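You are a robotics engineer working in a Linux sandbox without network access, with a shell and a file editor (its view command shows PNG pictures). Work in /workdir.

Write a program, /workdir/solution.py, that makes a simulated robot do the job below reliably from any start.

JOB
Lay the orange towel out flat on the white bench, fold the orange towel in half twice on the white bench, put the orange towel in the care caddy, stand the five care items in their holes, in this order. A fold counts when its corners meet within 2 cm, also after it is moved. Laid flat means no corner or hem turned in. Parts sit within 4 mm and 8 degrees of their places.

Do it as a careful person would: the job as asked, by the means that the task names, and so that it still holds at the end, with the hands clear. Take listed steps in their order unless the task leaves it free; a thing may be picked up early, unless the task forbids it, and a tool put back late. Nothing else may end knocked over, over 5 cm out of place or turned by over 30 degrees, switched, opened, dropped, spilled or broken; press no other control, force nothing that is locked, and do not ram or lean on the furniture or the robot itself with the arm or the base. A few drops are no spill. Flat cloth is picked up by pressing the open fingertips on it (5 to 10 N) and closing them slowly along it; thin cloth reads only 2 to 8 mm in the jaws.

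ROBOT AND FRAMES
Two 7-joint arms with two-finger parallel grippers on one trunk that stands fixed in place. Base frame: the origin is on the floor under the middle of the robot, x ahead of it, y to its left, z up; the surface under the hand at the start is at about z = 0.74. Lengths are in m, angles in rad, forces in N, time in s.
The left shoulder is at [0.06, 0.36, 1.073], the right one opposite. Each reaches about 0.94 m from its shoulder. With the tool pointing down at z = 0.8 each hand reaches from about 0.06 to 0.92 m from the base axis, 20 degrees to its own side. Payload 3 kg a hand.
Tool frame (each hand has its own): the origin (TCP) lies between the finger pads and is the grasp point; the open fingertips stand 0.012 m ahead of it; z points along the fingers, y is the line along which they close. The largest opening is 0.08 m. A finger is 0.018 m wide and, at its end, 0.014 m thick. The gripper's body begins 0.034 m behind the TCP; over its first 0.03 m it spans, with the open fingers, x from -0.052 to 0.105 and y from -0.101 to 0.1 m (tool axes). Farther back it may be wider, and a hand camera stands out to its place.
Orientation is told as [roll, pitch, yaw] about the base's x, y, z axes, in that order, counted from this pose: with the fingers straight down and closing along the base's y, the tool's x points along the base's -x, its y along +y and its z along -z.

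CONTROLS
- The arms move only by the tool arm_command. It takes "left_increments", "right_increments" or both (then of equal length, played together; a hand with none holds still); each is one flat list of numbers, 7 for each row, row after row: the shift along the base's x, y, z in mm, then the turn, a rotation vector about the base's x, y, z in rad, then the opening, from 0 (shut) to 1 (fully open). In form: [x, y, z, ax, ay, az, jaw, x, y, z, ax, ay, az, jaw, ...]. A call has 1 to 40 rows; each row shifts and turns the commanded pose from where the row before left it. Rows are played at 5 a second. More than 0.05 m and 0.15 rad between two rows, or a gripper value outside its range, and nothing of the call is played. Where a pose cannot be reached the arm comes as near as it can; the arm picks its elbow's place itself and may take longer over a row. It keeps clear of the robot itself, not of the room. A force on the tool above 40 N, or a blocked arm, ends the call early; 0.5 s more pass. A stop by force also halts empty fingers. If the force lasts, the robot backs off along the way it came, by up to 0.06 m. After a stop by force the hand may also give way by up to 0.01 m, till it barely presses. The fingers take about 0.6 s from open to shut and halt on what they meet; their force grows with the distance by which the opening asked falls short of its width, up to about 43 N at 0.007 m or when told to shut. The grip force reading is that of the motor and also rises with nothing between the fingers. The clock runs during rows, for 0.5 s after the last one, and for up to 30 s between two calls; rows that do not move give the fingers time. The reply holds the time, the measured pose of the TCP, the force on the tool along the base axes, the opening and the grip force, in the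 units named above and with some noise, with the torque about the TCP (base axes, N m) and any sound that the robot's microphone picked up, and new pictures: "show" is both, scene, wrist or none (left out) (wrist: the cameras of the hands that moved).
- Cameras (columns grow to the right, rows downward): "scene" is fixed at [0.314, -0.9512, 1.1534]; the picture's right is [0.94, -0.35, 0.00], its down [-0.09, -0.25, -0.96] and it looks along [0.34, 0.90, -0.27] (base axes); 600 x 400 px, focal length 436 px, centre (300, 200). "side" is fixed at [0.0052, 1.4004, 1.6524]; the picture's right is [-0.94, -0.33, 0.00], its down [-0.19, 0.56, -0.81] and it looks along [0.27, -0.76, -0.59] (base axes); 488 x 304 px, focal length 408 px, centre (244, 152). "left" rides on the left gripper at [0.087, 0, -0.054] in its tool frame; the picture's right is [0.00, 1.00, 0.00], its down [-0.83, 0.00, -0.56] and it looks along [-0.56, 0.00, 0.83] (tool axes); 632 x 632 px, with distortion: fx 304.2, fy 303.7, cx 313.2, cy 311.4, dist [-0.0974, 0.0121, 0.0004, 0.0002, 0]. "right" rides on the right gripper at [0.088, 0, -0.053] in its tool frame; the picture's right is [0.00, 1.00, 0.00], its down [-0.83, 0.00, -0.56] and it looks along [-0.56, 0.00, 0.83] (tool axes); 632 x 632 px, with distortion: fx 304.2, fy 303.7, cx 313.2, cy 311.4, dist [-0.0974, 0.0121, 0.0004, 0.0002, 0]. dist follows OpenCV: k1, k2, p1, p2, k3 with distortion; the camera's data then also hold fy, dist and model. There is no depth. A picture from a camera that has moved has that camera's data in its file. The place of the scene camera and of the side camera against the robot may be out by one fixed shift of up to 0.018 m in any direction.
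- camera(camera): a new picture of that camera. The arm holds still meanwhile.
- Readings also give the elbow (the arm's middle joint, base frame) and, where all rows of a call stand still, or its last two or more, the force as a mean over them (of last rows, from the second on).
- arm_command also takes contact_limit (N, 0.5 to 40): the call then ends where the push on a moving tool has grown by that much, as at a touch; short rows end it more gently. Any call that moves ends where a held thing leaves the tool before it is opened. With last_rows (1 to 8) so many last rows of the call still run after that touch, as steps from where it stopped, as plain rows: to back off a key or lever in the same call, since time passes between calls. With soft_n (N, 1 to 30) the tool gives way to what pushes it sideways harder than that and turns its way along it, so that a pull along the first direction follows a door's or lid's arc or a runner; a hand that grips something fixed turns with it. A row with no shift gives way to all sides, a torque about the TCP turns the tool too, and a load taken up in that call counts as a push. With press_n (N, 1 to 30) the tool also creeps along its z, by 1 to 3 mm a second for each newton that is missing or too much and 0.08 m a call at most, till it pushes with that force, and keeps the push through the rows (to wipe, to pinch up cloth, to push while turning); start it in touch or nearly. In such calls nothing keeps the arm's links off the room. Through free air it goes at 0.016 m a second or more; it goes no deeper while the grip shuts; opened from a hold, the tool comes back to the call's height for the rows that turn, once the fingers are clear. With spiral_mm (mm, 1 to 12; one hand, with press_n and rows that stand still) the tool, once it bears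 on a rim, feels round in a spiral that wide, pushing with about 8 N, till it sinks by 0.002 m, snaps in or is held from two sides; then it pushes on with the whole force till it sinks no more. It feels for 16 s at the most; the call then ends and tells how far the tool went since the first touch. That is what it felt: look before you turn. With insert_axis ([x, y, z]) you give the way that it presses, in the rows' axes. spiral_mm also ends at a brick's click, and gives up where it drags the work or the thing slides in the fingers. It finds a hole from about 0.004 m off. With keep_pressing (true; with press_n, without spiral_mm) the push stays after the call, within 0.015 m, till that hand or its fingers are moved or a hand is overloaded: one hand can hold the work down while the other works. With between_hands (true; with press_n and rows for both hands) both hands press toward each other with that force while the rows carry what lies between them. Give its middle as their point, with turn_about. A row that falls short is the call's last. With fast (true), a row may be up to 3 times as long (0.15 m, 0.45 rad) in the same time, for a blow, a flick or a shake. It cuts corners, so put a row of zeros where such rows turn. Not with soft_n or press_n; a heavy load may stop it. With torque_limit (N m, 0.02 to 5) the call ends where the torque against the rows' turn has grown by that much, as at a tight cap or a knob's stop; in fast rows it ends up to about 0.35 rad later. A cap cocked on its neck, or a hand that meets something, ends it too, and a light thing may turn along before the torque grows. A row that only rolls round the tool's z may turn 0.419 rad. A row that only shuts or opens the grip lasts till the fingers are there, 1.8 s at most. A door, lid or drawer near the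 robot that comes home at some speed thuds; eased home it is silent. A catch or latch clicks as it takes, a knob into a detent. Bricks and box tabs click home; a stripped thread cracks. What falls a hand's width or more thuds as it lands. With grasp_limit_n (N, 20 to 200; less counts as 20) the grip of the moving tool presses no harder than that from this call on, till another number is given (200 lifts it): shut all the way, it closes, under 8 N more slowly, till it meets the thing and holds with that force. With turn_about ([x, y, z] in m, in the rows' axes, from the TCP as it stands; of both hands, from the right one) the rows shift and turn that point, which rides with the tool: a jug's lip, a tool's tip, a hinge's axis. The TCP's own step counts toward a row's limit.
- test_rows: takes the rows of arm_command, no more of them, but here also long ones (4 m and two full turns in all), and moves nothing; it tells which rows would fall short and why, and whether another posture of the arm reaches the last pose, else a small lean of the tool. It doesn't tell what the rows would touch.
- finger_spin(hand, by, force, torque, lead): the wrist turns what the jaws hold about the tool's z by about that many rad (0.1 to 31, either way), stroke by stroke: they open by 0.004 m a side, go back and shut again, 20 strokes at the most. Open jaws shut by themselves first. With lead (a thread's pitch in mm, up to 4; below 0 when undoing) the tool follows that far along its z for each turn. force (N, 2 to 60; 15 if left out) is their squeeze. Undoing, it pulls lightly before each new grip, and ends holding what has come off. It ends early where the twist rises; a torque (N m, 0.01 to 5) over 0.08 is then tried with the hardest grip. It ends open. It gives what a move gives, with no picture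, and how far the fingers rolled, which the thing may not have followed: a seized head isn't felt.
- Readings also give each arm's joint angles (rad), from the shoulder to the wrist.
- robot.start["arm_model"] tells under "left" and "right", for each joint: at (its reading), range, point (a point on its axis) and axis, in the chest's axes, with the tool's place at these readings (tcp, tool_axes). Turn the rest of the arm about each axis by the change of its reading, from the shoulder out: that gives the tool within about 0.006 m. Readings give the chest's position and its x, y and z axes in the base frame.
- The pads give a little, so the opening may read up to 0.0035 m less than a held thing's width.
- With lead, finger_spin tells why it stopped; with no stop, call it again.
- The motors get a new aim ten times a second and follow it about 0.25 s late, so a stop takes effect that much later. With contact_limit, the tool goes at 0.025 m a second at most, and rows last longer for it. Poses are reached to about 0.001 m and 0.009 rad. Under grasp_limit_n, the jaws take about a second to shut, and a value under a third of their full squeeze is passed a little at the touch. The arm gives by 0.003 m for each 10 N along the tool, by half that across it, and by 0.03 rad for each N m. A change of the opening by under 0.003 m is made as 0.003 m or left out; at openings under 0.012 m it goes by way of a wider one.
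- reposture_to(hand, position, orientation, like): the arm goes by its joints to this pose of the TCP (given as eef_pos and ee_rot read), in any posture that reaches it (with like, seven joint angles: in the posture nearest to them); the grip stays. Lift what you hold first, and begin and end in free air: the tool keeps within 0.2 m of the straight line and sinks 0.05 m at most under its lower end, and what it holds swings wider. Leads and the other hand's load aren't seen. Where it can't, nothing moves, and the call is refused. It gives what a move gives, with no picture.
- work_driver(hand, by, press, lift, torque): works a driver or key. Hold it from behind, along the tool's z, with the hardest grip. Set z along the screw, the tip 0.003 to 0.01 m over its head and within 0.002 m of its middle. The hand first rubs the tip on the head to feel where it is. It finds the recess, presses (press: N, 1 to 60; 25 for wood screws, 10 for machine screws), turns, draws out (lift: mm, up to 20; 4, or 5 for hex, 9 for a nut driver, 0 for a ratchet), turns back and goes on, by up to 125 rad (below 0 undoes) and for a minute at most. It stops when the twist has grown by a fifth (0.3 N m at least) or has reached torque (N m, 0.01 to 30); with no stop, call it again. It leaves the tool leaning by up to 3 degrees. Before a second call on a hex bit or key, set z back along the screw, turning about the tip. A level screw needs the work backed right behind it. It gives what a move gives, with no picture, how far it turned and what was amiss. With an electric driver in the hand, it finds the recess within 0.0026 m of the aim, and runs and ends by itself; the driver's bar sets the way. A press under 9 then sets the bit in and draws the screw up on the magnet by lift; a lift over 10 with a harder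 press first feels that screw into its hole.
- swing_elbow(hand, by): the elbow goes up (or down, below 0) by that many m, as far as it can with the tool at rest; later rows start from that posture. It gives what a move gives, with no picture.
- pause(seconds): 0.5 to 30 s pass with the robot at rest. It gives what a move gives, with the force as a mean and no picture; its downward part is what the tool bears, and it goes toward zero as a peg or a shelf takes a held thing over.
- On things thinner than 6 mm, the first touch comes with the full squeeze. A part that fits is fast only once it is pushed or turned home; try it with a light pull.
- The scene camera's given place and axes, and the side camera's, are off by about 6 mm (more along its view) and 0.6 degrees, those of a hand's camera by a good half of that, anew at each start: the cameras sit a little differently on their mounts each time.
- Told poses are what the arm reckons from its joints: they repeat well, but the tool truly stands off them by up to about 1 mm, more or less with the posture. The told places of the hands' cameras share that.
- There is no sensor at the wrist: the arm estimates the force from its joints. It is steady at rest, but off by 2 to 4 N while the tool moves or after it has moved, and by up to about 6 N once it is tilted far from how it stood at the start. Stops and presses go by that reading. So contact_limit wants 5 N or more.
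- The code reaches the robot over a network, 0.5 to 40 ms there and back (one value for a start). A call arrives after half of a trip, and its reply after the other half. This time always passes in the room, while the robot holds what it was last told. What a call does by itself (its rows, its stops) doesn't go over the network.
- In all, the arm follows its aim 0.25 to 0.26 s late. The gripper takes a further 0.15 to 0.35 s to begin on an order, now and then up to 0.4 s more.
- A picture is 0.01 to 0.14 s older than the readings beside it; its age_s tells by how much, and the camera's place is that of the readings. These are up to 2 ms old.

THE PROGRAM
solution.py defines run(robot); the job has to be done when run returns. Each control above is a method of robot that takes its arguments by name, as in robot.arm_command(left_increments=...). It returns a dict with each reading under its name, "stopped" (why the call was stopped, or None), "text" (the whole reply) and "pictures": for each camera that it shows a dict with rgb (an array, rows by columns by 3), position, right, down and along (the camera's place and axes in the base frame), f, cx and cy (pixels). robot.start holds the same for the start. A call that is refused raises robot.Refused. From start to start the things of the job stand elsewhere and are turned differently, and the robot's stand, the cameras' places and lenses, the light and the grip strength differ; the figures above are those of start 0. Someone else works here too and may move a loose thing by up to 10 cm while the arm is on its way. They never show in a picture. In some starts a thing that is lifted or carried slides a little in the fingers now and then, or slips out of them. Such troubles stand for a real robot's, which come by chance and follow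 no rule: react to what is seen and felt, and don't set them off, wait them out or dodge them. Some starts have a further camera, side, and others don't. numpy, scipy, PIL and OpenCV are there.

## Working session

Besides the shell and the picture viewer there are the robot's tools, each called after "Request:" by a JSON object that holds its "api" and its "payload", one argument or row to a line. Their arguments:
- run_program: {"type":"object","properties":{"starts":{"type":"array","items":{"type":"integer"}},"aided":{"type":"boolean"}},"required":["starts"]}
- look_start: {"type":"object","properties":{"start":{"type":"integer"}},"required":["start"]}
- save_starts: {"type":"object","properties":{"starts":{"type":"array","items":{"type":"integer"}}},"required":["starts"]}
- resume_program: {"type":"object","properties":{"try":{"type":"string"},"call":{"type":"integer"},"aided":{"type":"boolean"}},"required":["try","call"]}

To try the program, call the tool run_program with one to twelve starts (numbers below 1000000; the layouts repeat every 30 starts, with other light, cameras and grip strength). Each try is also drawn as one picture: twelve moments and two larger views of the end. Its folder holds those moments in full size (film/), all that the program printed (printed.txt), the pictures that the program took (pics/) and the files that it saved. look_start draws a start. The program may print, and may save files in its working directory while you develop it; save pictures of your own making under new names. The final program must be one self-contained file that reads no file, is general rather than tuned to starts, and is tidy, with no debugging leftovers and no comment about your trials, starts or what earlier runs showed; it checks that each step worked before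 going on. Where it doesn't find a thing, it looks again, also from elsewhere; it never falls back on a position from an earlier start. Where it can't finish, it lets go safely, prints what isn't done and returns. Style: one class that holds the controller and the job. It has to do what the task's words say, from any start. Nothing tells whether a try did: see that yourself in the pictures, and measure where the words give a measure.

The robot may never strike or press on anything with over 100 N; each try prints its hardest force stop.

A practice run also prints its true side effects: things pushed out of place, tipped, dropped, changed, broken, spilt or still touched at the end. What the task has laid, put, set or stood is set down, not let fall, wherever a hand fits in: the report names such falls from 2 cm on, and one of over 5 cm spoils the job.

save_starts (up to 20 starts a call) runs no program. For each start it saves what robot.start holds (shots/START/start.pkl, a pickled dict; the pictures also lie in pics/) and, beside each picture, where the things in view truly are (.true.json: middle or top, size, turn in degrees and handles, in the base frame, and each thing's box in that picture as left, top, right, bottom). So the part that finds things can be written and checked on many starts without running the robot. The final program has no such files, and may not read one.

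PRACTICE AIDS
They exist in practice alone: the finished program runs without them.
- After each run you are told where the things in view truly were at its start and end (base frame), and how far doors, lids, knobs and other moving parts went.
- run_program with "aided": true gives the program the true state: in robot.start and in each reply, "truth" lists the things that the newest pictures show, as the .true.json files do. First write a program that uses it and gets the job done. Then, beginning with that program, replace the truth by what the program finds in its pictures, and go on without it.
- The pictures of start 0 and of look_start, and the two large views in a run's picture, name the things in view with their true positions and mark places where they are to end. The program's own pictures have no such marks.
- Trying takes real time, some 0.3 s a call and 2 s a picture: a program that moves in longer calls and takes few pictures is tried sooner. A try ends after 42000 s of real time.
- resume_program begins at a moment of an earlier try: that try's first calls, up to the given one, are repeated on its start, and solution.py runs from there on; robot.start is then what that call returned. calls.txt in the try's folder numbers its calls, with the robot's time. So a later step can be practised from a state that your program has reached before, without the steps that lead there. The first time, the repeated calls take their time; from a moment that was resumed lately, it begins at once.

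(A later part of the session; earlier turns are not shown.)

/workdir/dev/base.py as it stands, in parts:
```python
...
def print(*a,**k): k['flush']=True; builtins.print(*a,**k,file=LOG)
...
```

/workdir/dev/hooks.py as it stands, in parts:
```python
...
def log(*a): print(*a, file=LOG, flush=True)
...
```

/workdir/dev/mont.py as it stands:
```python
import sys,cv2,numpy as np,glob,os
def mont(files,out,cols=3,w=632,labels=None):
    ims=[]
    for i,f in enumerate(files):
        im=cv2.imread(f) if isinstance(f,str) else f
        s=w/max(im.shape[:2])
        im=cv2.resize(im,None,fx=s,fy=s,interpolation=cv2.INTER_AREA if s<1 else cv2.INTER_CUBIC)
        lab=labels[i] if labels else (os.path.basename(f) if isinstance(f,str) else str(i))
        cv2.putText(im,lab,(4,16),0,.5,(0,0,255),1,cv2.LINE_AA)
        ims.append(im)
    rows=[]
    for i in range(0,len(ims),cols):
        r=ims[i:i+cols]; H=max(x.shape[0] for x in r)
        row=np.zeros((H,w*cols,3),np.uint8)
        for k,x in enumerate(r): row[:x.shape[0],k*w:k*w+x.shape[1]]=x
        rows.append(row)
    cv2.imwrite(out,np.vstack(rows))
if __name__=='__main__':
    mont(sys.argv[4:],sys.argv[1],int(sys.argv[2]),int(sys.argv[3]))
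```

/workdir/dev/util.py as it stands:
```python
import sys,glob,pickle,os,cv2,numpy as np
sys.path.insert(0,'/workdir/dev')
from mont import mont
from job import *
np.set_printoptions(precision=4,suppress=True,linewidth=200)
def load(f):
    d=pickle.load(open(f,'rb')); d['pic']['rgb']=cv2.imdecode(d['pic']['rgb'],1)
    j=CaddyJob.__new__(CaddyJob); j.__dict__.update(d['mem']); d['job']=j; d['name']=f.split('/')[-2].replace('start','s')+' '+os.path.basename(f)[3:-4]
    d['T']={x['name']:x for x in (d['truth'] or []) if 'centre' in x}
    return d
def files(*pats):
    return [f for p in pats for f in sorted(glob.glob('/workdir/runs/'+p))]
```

View /workdir/v/a.png

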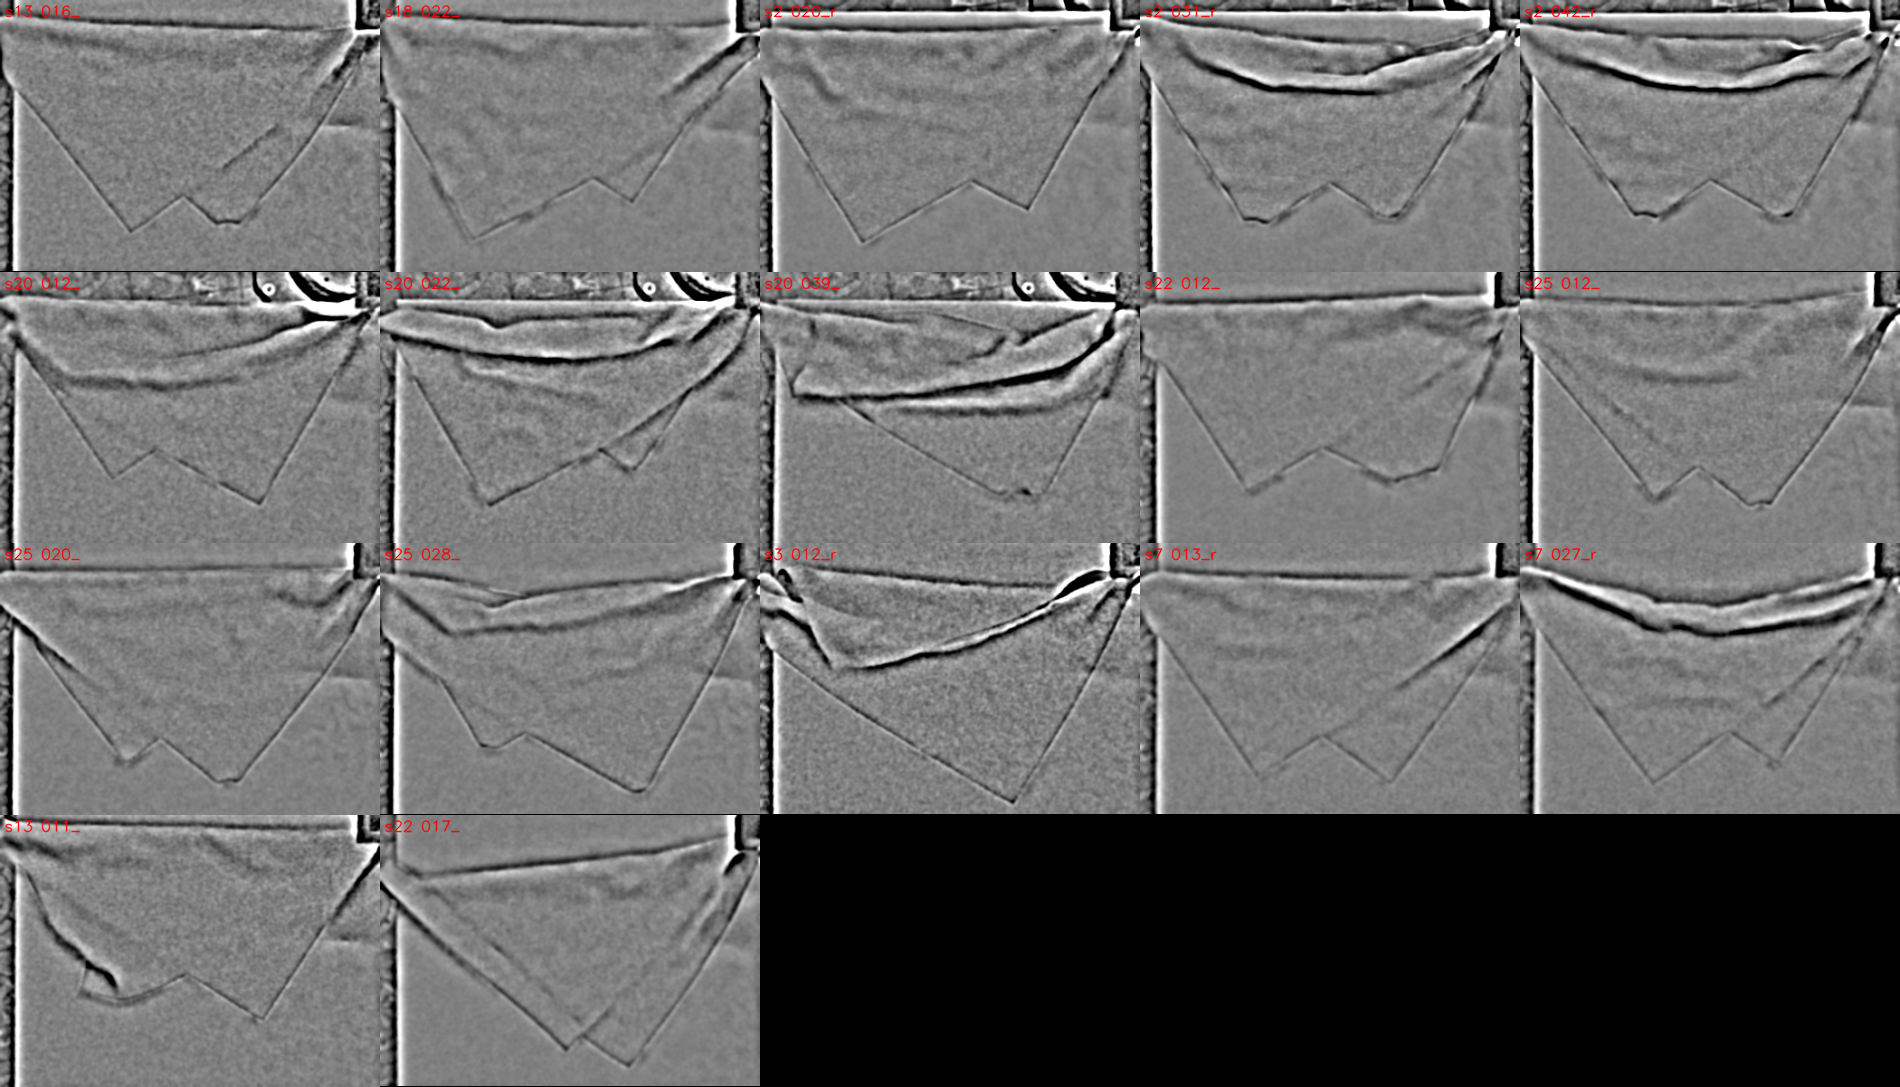

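```bash
cd /workdir/dev; cat > spk.py <<'EOF'
import re,glob,sys,numpy as np
rows=[]
for f in [f for r in sys.argv[1:] for f in sorted(glob.glob('/workdir/runs/%s*/log.txt'%r))]:
    L=open(f).read().split('\n')
    for i,l in enumerate(L):
        if "'press_n': 8}" in l and ' r[' in l and 'Q' in l:
            p=np.array(re.search(r' r\[([^\]]*)\]',l).group(1).split(),float); q=np.array(re.findall(r'\[([^\]]*)\]',l.split('Q')[1])[-1].split(),float)
            sp=[re.search(r'at (\d+) N',x) for x in L[i+1:i+4] if 'right hand): the force' in x]
            rows.append((np.hypot(p[0]-.06,p[1]+.36),q,int(sp[0].group(1)) if sp else 0,p))
rows.sort(key=lambda r:r[0])
np.set_printoptions(precision=2,suppress=True)
for a,b in ((0,.3),(.3,.33),(.33,.345),(.345,.36),(.36,.375),(.375,.39),(.39,.42),(.42,.47),(.47,.8)):
    R=[r for r in rows if a<=r[0]<b]
    if R: print(a,b,len(R),[r[2] for r in R if r[2]],np.median([r[1] for r in R],axis=0))
for r in rows:
    if r[2]: print('%.3f'%r[0],r[1],r[2])
EOF
python3 spk.py 034 038 039 040; python3 - <<'EOF'
import pickle
m=pickle.load(open('/workdir/shots/0/start.pkl','rb'))['arm_model']['right']; print(m['range'])
from util import *
ims=[];lab=[]
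for s in (13,18,2,20,22,25,3,7):
    fs=files('040_start%d/my_*.pkl'%s)
    for a,b in zip(fs,fs[1:]):
        if 'open_out' in a and 'take' in b:
            d=load(b)
            if d['poses']['left'][2]>0.8: continue
            g=np.log(d['pic']['rgb'][...,0].astype(np.float32)+4); e=np.clip(128+(cv2.GaussianBlur(g,(0,0),1)-cv2.GaussianBlur(g,(0,0),6))*900,0,255).astype(np.uint8)[:400]
            ims.append(cv2.cvtColor(e,cv2.COLOR_GRAY2BGR)); lab.append(d['name'][4:12])
mont(ims,'/workdir/v/a.png',5,380,lab)
EOF
```

```text
0 0.3 2 [] [ 0.27  0.29 -0.03  2.96 -0.1  -0.14 -0.72]
0.3 0.33 5 [] [ 0.15  0.3   0.02  2.94 -0.01 -0.13 -1.82]
0.33 0.345 9 [52] [-0.27  0.34 -0.02  2.79  0.79 -0.01 -2.63]
0.345 0.36 20 [54, 62, 72, 71, 54] [-0.01  0.34 -0.01  2.79  0.34  0.01 -1.69]
0.36 0.375 12 [65, 41, 62] [-0.01  0.35  0.    2.76  0.1   0.04 -1.35]
0.375 0.39 6 [62] [ 0.02  0.38 -0.08  2.7   0.17  0.1  -1.04]
0.39 0.42 19 [60, 54, 48, 57] [ 0.27  0.4   0.    2.62 -0.03  0.12 -0.87]
0.42 0.47 22 [72] [ 0.12  0.44 -0.04  2.52  0.06  0.18 -0.94]
0.47 0.8 95 [50, 40, 56, 61, 48, 44] [ 0.06  0.57  0.06  2.22 -0.09  0.37 -1.5 ]
0.331 [-0.47  0.34  0.11  2.82  0.76 -0.05 -2.63] 52
0.349 [-0.18  0.33 -0.01  2.82 -0.17 -0.01 -1.66] 54
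0.349 [-0.45  0.35 -0.05  2.77  0.69  0.03 -2.17] 62
0.351 [-0.18  0.34  0.01  2.79  0.42  0.02 -0.61] 72
0.355 [ 0.03  0.34  0.01  2.8   0.33 -0.   -1.67] 71
0.358 [ 0.04  0.34 -0.01  2.78  0.36  0.01 -1.7 ] 54
0.365 [-0.36  0.34  0.    2.77  0.02  0.04 -0.55] 65
0.368 [ 0.06  0.35 -0.03  2.75  0.33  0.03 -0.44] 41
0.369 [-0.25  0.38  0.12  2.7  -0.92  0.04 -0.96] 62
0.387 [ 0.3   0.37 -0.07  2.7  -0.2   0.07  0.27] 62
0.392 [ 0.48  0.4  -0.14  2.67  0.7   0.05 -1.71] 60
0.396 [ 0.09  0.37 -0.02  2.69  0.06  0.06 -1.38] 54
0.403 [ 0.22  0.39 -0.02  2.68 -0.03  0.03 -1.25] 48
0.408 [ 1.83 -0.56 -2.5   2.54 -1.21  0.31 -1.23] 57
0.452 [-0.08  0.47  0.2   2.51 -0.46  0.15 -1.66] 72
0.475 [ 0.24  0.49 -0.15  2.44  0.37  0.2  -2.12] 50
0.482 [-0.14  0.59  0.52  2.36 -0.95  0.33 -0.74] 40
0.482 [ 0.5   0.49 -0.09  2.43  0.15  0.18 -1.42] 56
0.483 [ 0.53  0.49 -0.11  2.43  0.2   0.18 -1.44] 61
0.489 [ 0.07  0.52  0.26  2.39 -0.47  0.23 -1.68] 48
0.517 [-0.29  0.67  0.57  2.24 -0.93  0.42 -0.81] 44
[[-2.86234, 2.86234], [-1.72788, 1.72788], [-2.86234, 2.86234], [0.10472, 3.03687], [-2.86234, 2.86234], [-0.57596, 3.12414], [-3.64774, 2.07694]]
```

View /workdir/v/a.png

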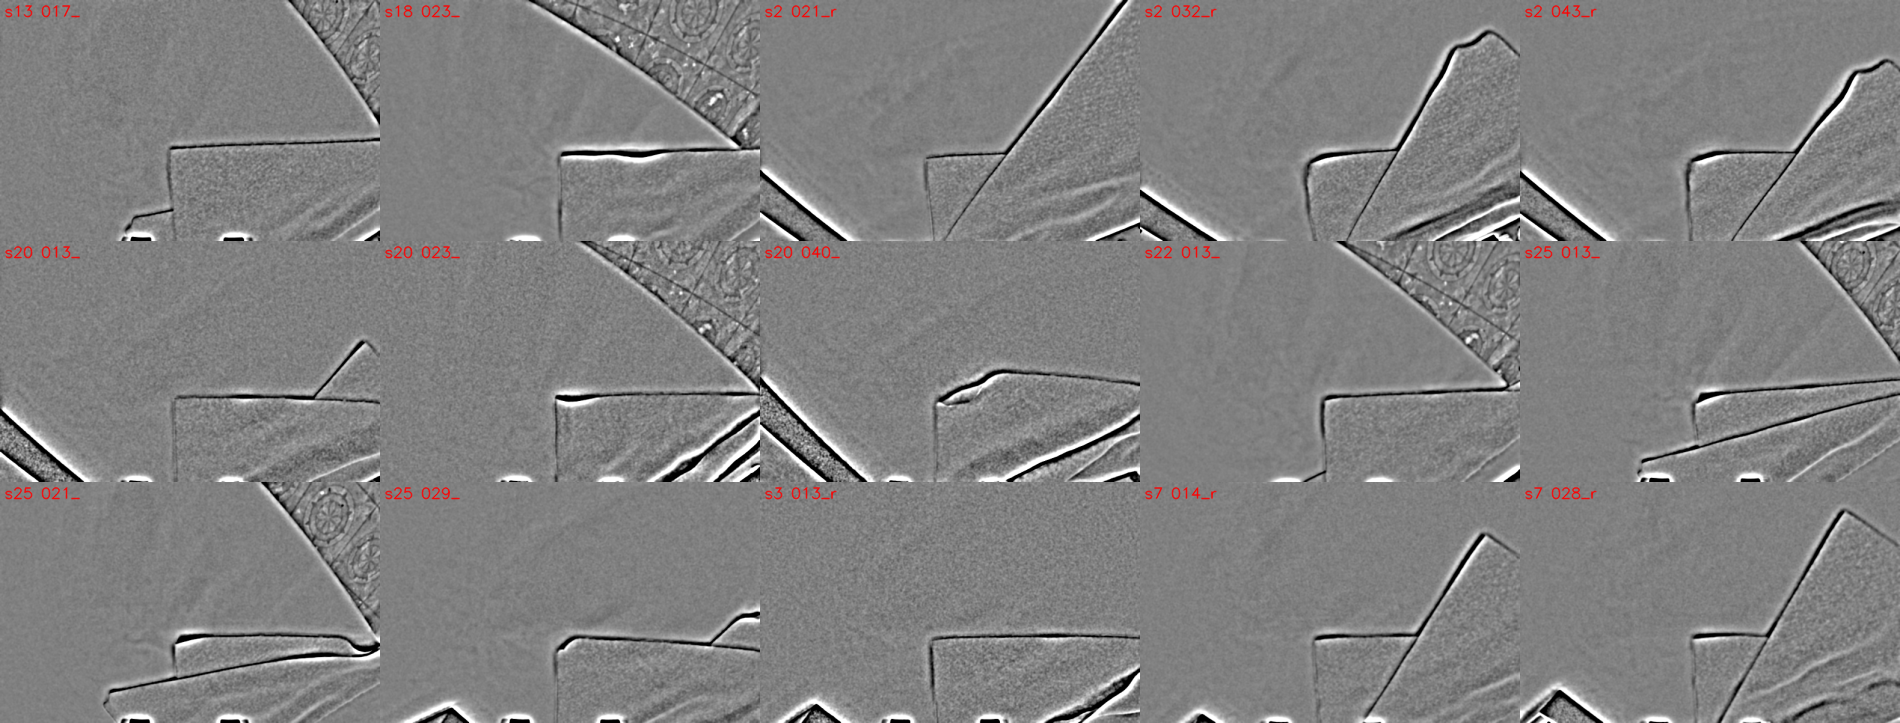

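```bash
cd /workdir/dev; wc -l p*.py; cat p0_head.py p1_motion.py
```

```text
  108 p0_head.py
  270 p1_motion.py
  387 p2_towel.py
  302 p5_items.py
    7 p9_tail.py
   11 pin.py
 1085 total
"""Lay the orange towel flat, fold it twice, put it in the care caddy, and stand the care items in their holes."""
from collections import namedtuple
from contextlib import suppress
from itertools import combinations, permutations, product

import cv2
import numpy as np
from scipy.ndimage import gaussian_filter1d
from scipy.spatial.transform import Rotation

HANDS = ("left", "right")
OTHER = {"left": "right", "right": "left"}
SIDE = {"left": 1.0, "right": -1.0}
DOWN = np.diag([-1.0, 1.0, -1.0])       # tool axes with the fingers straight down
OPEN = 0.08                             # widest opening of the jaws
TIP = 0.012                             # fingertips ahead of the TCP
BENCH_Z, BOARD_Z = 0.74, 0.748
CAMERA = np.array([0.087, 0.0, -0.054])  # a hand camera's place in its tool's axes
PIXEL = 0.001                           # cell of the top-down maps

TOWEL_LONG, TOWEL_SHORT = 0.392, 0.288
FROM_CORNER, FROM_HEM = 0.017, 0.012    # a corner is pinched this far along its hem and this far inside it
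FLAP = 0.02                             # so much of the cloth then stands between the fingers
PINCH_GAP = 0.04                        # opening of the jaws as they come down on cloth

CADDY_SIZE = (0.316, 0.236)
CADDY_HEIGHT = 0.036
FLOOR_Z, RACK_Z = 0.744, 0.77           # the caddy's floor and the top of its rack
RACK_ALONG = (0.0958, 0.155)            # near and far side of the rack, from the caddy's middle
HOLE_ALONG = 0.1253

# parts: (from, to, width) up from the foot; grip: TCP under the top; hole: its place across the caddy and its width;
# mark: height of the telltale patch; low, high: that patch's log(red / green), log(blue / green) and log(brightness)
Item = namedtuple("Item", "name square parts grip hole mark low high")
ITEMS = (
    Item("green solution bottle", False, ((0, 0.062, 0.036), (0.075, 0.092, 0.0185)), 0.005, (0.0875, 0.0374),
         0.085, (-1.3, -0.3, -1.4), (-0.36, -0.03, 0.4)),
    Item("mini whitener bottle", False, ((0, 0.054, 0.027), (0.064, 0.08, 0.018)), 0.004, (0.039, 0.0284),
         0.073, (-0.8, 0.26, -0.8), (-0.19, 0.75, 0.6)),
    Item("cedar block", True, ((0, 0.055, 0.032),), 0.006, (-0.087, 0.0336),
         0.054, (0.25, -0.24, -0.45), (0.62, -0.03, 0.4)),
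    Item("suede eraser", True, ((0.012, 0.05, 0.023), (0, 0.062, 0.022)), 0.008, (-0.039, 0.0244),
         0.06, (0.015, -0.2, -0.2), (0.11, -0.095, 0.7)),
    Item("round dauber brush", False, ((0, 0.052, 0.0165), (0.058, 0.068, 0.021), (0.068, 0.085, 0.017)), 0.014,
         (0.0, 0.0186), 0.079, (-0.2, -0.3, -5.0), (0.3, 0.3, -0.9)),
)
BRUSH = ITEMS[-1]


def unit(v):
    v = np.asarray(v, float)
    return v / max(np.linalg.norm(v), 1e-9)


def dist(a, b):
    return float(np.linalg.norm(np.asarray(a) - np.asarray(b)))


def cross(a, b):
    return a[..., 0] * b[..., 1] - a[..., 1] * b[..., 0]


def perp(v):
    return np.array([-v[1], v[0]])


def heading(v):
    return float(np.arctan2(v[1], v[0]))


def toward(angle):
    return np.array([np.cos(angle), np.sin(angle)])


def wrap(angle, period=2 * np.pi):
    return (angle + period / 2) % period - period / 2


def pose(xy, z, yaw=0.0, lean=(0.0, 0.0)):
    """A tool pose: place, the way the fingers lean (a level vector, its length in rad) and yaw."""
    return np.array([xy[0], xy[1], z, lean[0], lean[1], yaw], float)


def tilted(xy, z, yaw, tilt):
    """A pose turned about the line that the jaws close on; a positive tilt lowers the camera."""
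    return pose(xy, z, yaw, tilt * toward(yaw))


def axes_of(p):
    return (Rotation.from_rotvec([p[4], -p[3], 0]) * Rotation.from_rotvec([0, 0, p[5]])).as_matrix() @ DOWN


class Unfinished(Exception):
    """A step of the job could not be done."""


class CaddyJob:
    def __init__(self, robot):
        self.robot = robot
        self.state = dict(robot.start)
        self.jaw = {h: min(self.width(h), OPEN) for h in HANDS}
        self.shoulder = {h: np.add(self.state["chest position"], robot.start["arm_model"][h]["point"][1])
                         for h in HANDS}
        self.mount = {h: np.zeros(3) for h in HANDS}    # true less told place of a hand camera, in its own axes
        self.twist = {h: 0.0 for h in HANDS}            # yaw of a hand less the heading of the hem that it holds
        self.near_x = self.right_y = None               # edges of the bench
        self.caddy = None

    # ------------------------------------------------------------------ moving

    def call(self, control, **arguments):
        reply = getattr(self.robot, control)(**arguments)
        self.state.update(reply)
        return reply

    def width(self, hand):
        return self.state[hand + "_gripper_width"]

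    def azimuth(self, hand, xy):
        return heading(np.asarray(xy[:2]) - self.shoulder[hand][:2])

    def middle_yaw(self, hand, xy):
        """The yaw at which the last joint stands in the middle of its range."""
        return self.azimuth(hand, xy) - SIDE[hand] * np.pi / 4

    def here(self, hand):
        place = np.array(self.state[hand + "_eef_pos"], float)
        axes = Rotation.from_euler("xyz", self.state[hand + "_ee_rot"]).as_matrix() @ DOWN
        lean = unit(axes[:2, 2]) * np.arccos(np.clip(-axes[2, 2], -1, 1))
        upright = Rotation.from_rotvec([-lean[1], lean[0], 0]).as_matrix() @ axes
        middle = self.middle_yaw(hand, place)
        return pose(place, place[2], middle + wrap(heading(-upright[:2, 0]) - middle), lean)

    def yaw_for(self, hand, xy, closing, like=None):
        """The yaw that closes the jaws along a line: of the two, the one nearer to `like`."""
        like = self.azimuth(hand, xy) if like is None else like
        return like + wrap(heading(closing) - np.pi / 2 - like, np.pi)

    def allowed_yaw(self, hand, xy, yaw):
        middle = self.middle_yaw(hand, xy)
        return float(np.clip(yaw, middle - 2.5, middle + 2.5))

    def stretch(self, hand, xy, z, lean=0.0):
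        """Distance from shoulder to wrist with the fingers leaning outward by that angle."""
        out = dist(xy[:2], self.shoulder[hand][:2]) - 0.207 * np.sin(lean) - 0.088 * np.cos(lean)
        up = z - self.shoulder[hand][2] + 0.207 * np.cos(lean) - 0.088 * np.sin(lean)
        return float(np.hypot(out, up))

    def reaches(self, hand, xy):
        """Whether the hand can stand upright on the bench there."""
        return 0.215 < self.stretch(hand, xy, BENCH_Z + TIP) < 0.708

    def aloft(self, hand, xy, z, yaw, lean=0.0):
        """A pose in the air, leaning as far as the reach needs."""
        limit = 0.675 if z > BENCH_Z + 0.06 else 0.708
        while lean < 0.7 and self.stretch(hand, xy, z, lean) > limit:
            lean += 0.02
        while lean > -0.5 and self.stretch(hand, xy, z, lean) < 0.225:
            lean -= 0.02
        return pose(xy, z, self.allowed_yaw(hand, xy, yaw), lean * toward(self.azimuth(hand, xy)))

    def play(self, rows, **options):
        """Plays rows for one or both hands; False if a call was stopped."""
        for hand in rows:
            rows[hand] = [[*row[:6], min(row[6] / OPEN, 1.0)] for row in rows[hand]]
        for first in range(0, len(next(iter(rows.values()))), 40):
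            lists = {h + "_increments": [float(v) for row in rows[h][first:first + 40] for v in row] for h in rows}
            if self.call("arm_command", **lists, **options)["stopped"]:
                return False
        return True

    def move(self, paths, step=0.045, rest=0, **options):
        """Takes hands through equally many poses each, in step; True if they all arrived."""
        rows = {h: [] for h in paths}
        at = {h: self.here(h) for h in paths}
        for goals in zip(*paths.values()):
            legs = {h: goal - at[h] for h, goal in zip(paths, goals)}
            count = max(max(np.linalg.norm(d[:3]) / step, (np.linalg.norm(d[3:5]) + abs(d[5])) / 0.14)
                        for d in legs.values())
            count = max(int(np.ceil(count)), 1)
            for h, leg in legs.items():
                for _ in range(count):
                    before, at[h] = at[h], at[h] + leg / count
                    turn = Rotation.from_matrix(axes_of(at[h]) @ axes_of(before).T).as_rotvec()
                    rows[h].append([*(1000 * leg[:3] / count), *turn, self.jaw[h]])
        for h in paths:
            rows[h] += [[0] * 6 + [self.jaw[h]]] * rest
        return self.play(rows, **options) and all(
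            dist(self.here(h)[:3], at[h][:3]) < 0.01 and dist(self.here(h)[3:], at[h][3:]) < 0.1 for h in paths)

    def go(self, hand, *poses, **options):
        return self.move({hand: poses}, **options)

    def raised(self, hand, by):
        return self.here(hand) + [0, 0, by, 0, 0, 0]

    def travel(self, hand, goal, height=BENCH_Z + 0.18):
        """Up to a safe height, across, and down to the goal."""
        start = self.here(hand)
        over = max(height, min(start[2], goal[2]))
        poses = [goal]
        if dist(start[:2], goal[:2]) > 0.03:
            poses = [np.r_[p[:2], over, p[3:]] for p in (start, goal) if p[2] < over - 0.005] + poses
        return self.go(hand, *poses)

    def set_jaws(self, hands, opening, rest=1):
        for hand in hands:
            self.jaw[hand] = opening
        self.play({hand: [[0] * 6 + [opening]] * (1 + rest) for hand in hands})

    def untwist(self, hand):
        """Brings the elbow back over the line from shoulder to hand if it has wandered off."""
        at = self.here(hand)
        azimuth = self.azimuth(hand, at)
        if abs(self.state[hand + "_joint angles"][2]) > 0.6:
            with suppress(self.robot.Refused):
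                self.call("reposture_to", hand=hand, position=list(self.state[hand + "_eef_pos"]),
                          orientation=list(self.state[hand + "_ee_rot"]),
                          like=[azimuth, -0.3, 0.0, 2.3, 0.0, 1.1, azimuth - float(at[5])])

    def park(self, hand, far=False):
        """Takes a hand up and to its own side, out of the other's way."""
        goal = pose((0.42, -0.52 if hand == "right" else 0.66 if far else 0.3), 1.1)
        if dist(self.here(hand), goal) > 0.03:
            self.travel(hand, goal)
            self.untwist(hand)

    # ------------------------------------------------------------------ seeing

    def snap(self, hand):
        picture = dict(self.call("camera", camera=hand)["pictures"][hand])
        picture["axes"] = np.array([picture["right"], picture["down"], picture["along"]], float)
        picture["position"] = picture["position"] + self.mount[hand] @ picture["axes"]
        picture["lens"] = np.array([[picture["f"], 0, picture["cx"] - 0.5],
                                    [0, picture.get("fy", picture["f"]), picture["cy"] - 0.5], [0, 0, 1]])
        picture["dist"] = np.array(picture.get("dist", np.zeros(5)), float)
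        return picture

    def look_down(self, hand, xy, height):
        """A picture from above, with the point in the middle of the part that the fingers leave free."""
        self.jaw[hand] = OPEN
        self.travel(hand, pose((xy[0] + 0.06, xy[1]), BENCH_Z + height - 0.03, 0.0, (-0.3, 0.0)))
        self.untwist(hand)
        return self.snap(hand)

    @staticmethod
    def project(picture, points):
        """Pixels of points in the base frame; far outside the picture for those that it cannot show."""
        local = (np.asarray(points, float) - picture["position"]) @ picture["axes"].T
        depth = np.maximum(local[..., 2], 1e-3)
        x, y = local[..., 0] / depth, local[..., 1] / depth
        k1, k2, p1, p2, k3 = picture["dist"]
        r2 = np.minimum(x * x + y * y, 3.5)
        gain = 1 + r2 * (k1 + r2 * (k2 + r2 * k3))
        u = x * gain + 2 * p1 * x * y + p2 * (r2 + 2 * x * x)
        v = y * gain + 2 * p2 * x * y + p1 * (r2 + 2 * y * y)
        lens = picture["lens"]
        return np.stack([lens[0, 0] * u + lens[0, 2], lens[1, 1] * v + lens[1, 2]], -1)

    def pixels(self, picture, points):
        return np.clip(np.rint(self.project(picture, points)), 0, len(picture["rgb"]) - 1).astype(int)

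    @staticmethod
    def sight_lines(picture, pixels):
        """Directions of pixels in the camera's axes, at unit depth."""
        flat = cv2.undistortPointsIter(np.array(pixels, float).reshape(-1, 1, 2), picture["lens"], picture["dist"],
                                       None, None, (cv2.TERM_CRITERIA_COUNT, 30, 0))[:, 0]
        return np.c_[flat, np.ones(len(flat))]

    def top_down(self, picture, low, high, z, image=None, cell=PIXEL):
        """The picture laid on a level plane between two corners: rows run along x, columns along y."""
        x, y = np.meshgrid(np.arange(low[0], high[0], cell), np.arange(low[1], high[1], cell), indexing="ij")
        pixels = self.project(picture, np.stack([x, y, np.full_like(x, z)], -1)).astype(np.float32)
        return cv2.remap(picture["rgb"] if image is None else image, pixels[..., 0], pixels[..., 1], cv2.INTER_LINEAR)

    @staticmethod
    def balanced(picture):
        """The picture's colours as parts of the bench's white."""
        rgb = cv2.GaussianBlur(picture["rgb"], (0, 0), 0.8).astype(np.float32) + 3
        free = rgb[:380].reshape(-1, 3)
        return rgb / np.median(free[free.min(1) > np.percentile(free.min(1), 70)], axis=0)

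    @staticmethod
    def largest(mask):
        count, labels, stats, _ = cv2.connectedComponentsWithStats(mask.astype(np.uint8))
        return labels == 1 + np.argmax(stats[1:, 4]) if count > 1 else np.zeros(mask.shape, bool)

    @staticmethod
    def opened(mask, size):
        disc = cv2.getStructuringElement(cv2.MORPH_ELLIPSE, (size, size))
        return cv2.morphologyEx(mask.astype(np.uint8), cv2.MORPH_OPEN, disc) > 0

    @staticmethod
    def closed(mask, size):
        disc = cv2.getStructuringElement(cv2.MORPH_ELLIPSE, (size, size))
        return cv2.morphologyEx(mask.astype(np.uint8), cv2.MORPH_CLOSE, disc) > 0

    def calibrate(self, hand, picture):
        """Finds how the camera sits on its mount from where it shows the black pads of the open fingers."""
        value = cv2.GaussianBlur(picture["rgb"], (0, 0), 1).max(2).astype(float)
        pads = []
        for left in (110, 370):
            window = value[350:510, left:left + 160]
            dark, light = np.percentile(window, [5, 50])
            rows, columns = np.nonzero(self.largest(self.opened(window < 0.6 * dark + 0.4 * light, 5)))
            pads.append((left + columns.mean(), 350 + rows.mean(), len(rows)))
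        pads = np.array(pads)
        lines = self.sight_lines(picture, pads[:, :2])
        spacing = lines[1, 0] - lines[0, 0]
        fill = pads[:, 2] / spacing ** 2 / (picture["f"] / 304.2) ** 2
        if np.abs(fill / 3400 - 1).max() > 0.1 or abs(lines[1, 1] - lines[0, 1]) > 0.02:
            return False
        self.mount[hand] = 0.094 * np.array([0.0, 0.417, 1.0]) - 0.094 * 0.945 / spacing * lines.mean(0)
        return True

    def find_bench(self, picture):
        """The near and the right edge of the bench top."""
        low = np.array([0.1, -0.85])
        view = cv2.GaussianBlur(self.top_down(picture, low, (0.8, 0.0), BENCH_Z), (0, 0), 1.5).astype(float) + 1
        value = view.mean(2)
        tint = view / value[..., None]
        pale = (value > 0.8 * np.percentile(value, 85)) & (np.ptp(tint, axis=2) < 0.35)
        white, level = np.median(tint[pale], axis=0), np.median(value[pale])
        top = self.largest(self.opened((np.abs(tint - white).max(2) < 0.09) & (value > 0.62 * level), 15))
        across, along = top.sum(1) > 100, top.sum(0) > 100
        if not (across.any() and along.any()):
            return False
        self.near_x = low[0] + PIXEL * np.percentile(top[:, along].argmax(0), 30)
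        self.right_y = low[1] + PIXEL * np.percentile(top[across].argmax(1), 30)
        return True

    def find_caddy(self, picture):
        """Middle and direction of the caddy, from the teal that the picture shows both at its foot and at its rim."""
        low, high = np.array([self.near_x, self.right_y]), (self.near_x + 0.7, self.right_y + 1.0)
        rgb = 150 * self.balanced(picture)
        teal = (rgb[..., 1] > 1.17 * rgb[..., 0]) & (rgb[..., 1] > 0.85 * rgb[..., 2]) & (rgb[..., 0] < 100)
        tray = self.closed(self.largest(self.opened(teal, 3)), 5) | self.opened(rgb.max(2) < 75, 3)
        tray[380:] = False
        tray = (255 * tray).astype(np.uint8)
        both = [self.top_down(picture, low, high, BENCH_Z + z, tray) > 127 for z in (0.0, CADDY_HEIGHT)]
        cells = np.argwhere(self.largest(self.opened(self.closed(both[0] & both[1], 9), 15)))
        if len(cells) < 100:
            return False
        middle, sides, angle = cv2.minAreaRect(cells.astype(np.float32))
        if np.abs(PIXEL * np.sort(sides)[::-1] - CADDY_SIZE).max() > 0.015:
            return False
        angle = wrap(np.radians(angle) + (0 if sides[0] > sides[1] else np.pi / 2), np.pi)
        self.caddy = {"middle": low + PIXEL * np.array(middle), "along": toward(angle)}
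        return True

    def caddy_point(self, along, across):
        return self.caddy["middle"] + along * self.caddy["along"] + across * perp(self.caddy["along"])

    def wall_y(self):
        """How far the caddy stands out to the right."""
        return min(self.caddy_point(s * CADDY_SIZE[0] / 2, -CADDY_SIZE[1] / 2)[1] for s in (-1, 1))

    def look_for_caddy(self):
        for dx, dy in ((0.2, 0.58), (0.25, 0.45), (0.15, 0.7), (0.3, 0.35)):
            if self.find_caddy(self.look_down("left", (self.near_x + dx, self.right_y + dy), 0.42)):
                return
        raise Unfinished("the caddy was not found")

    def look_for_bench(self):
        if not any(self.find_bench(self.look_down("right", xy, 0.5)) for xy in ((0.5, -0.3), (0.42, -0.4), (0.55, -0.15))):
            raise Unfinished("the bench was not found")

    def survey(self):
        """Calibrates both hand cameras over bare bench, and finds the bench and the caddy."""
        self.park("left")
        self.look_for_bench()
        for hand, across, look in (("right", 0.28, self.look_for_bench), ("left", 0.6, self.look_for_caddy)):
            for dx, dy in ((0.0, 0.0), (0.02, -0.07), (0.02, 0.07)):
                self.travel(hand, tilted((self.near_x + 0.36 + dx, self.right_y + across + dy), 0.9, 0.0, -0.15))
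                if self.calibrate(hand, self.snap(hand)):
                    break
            look()
            self.park(hand)
```

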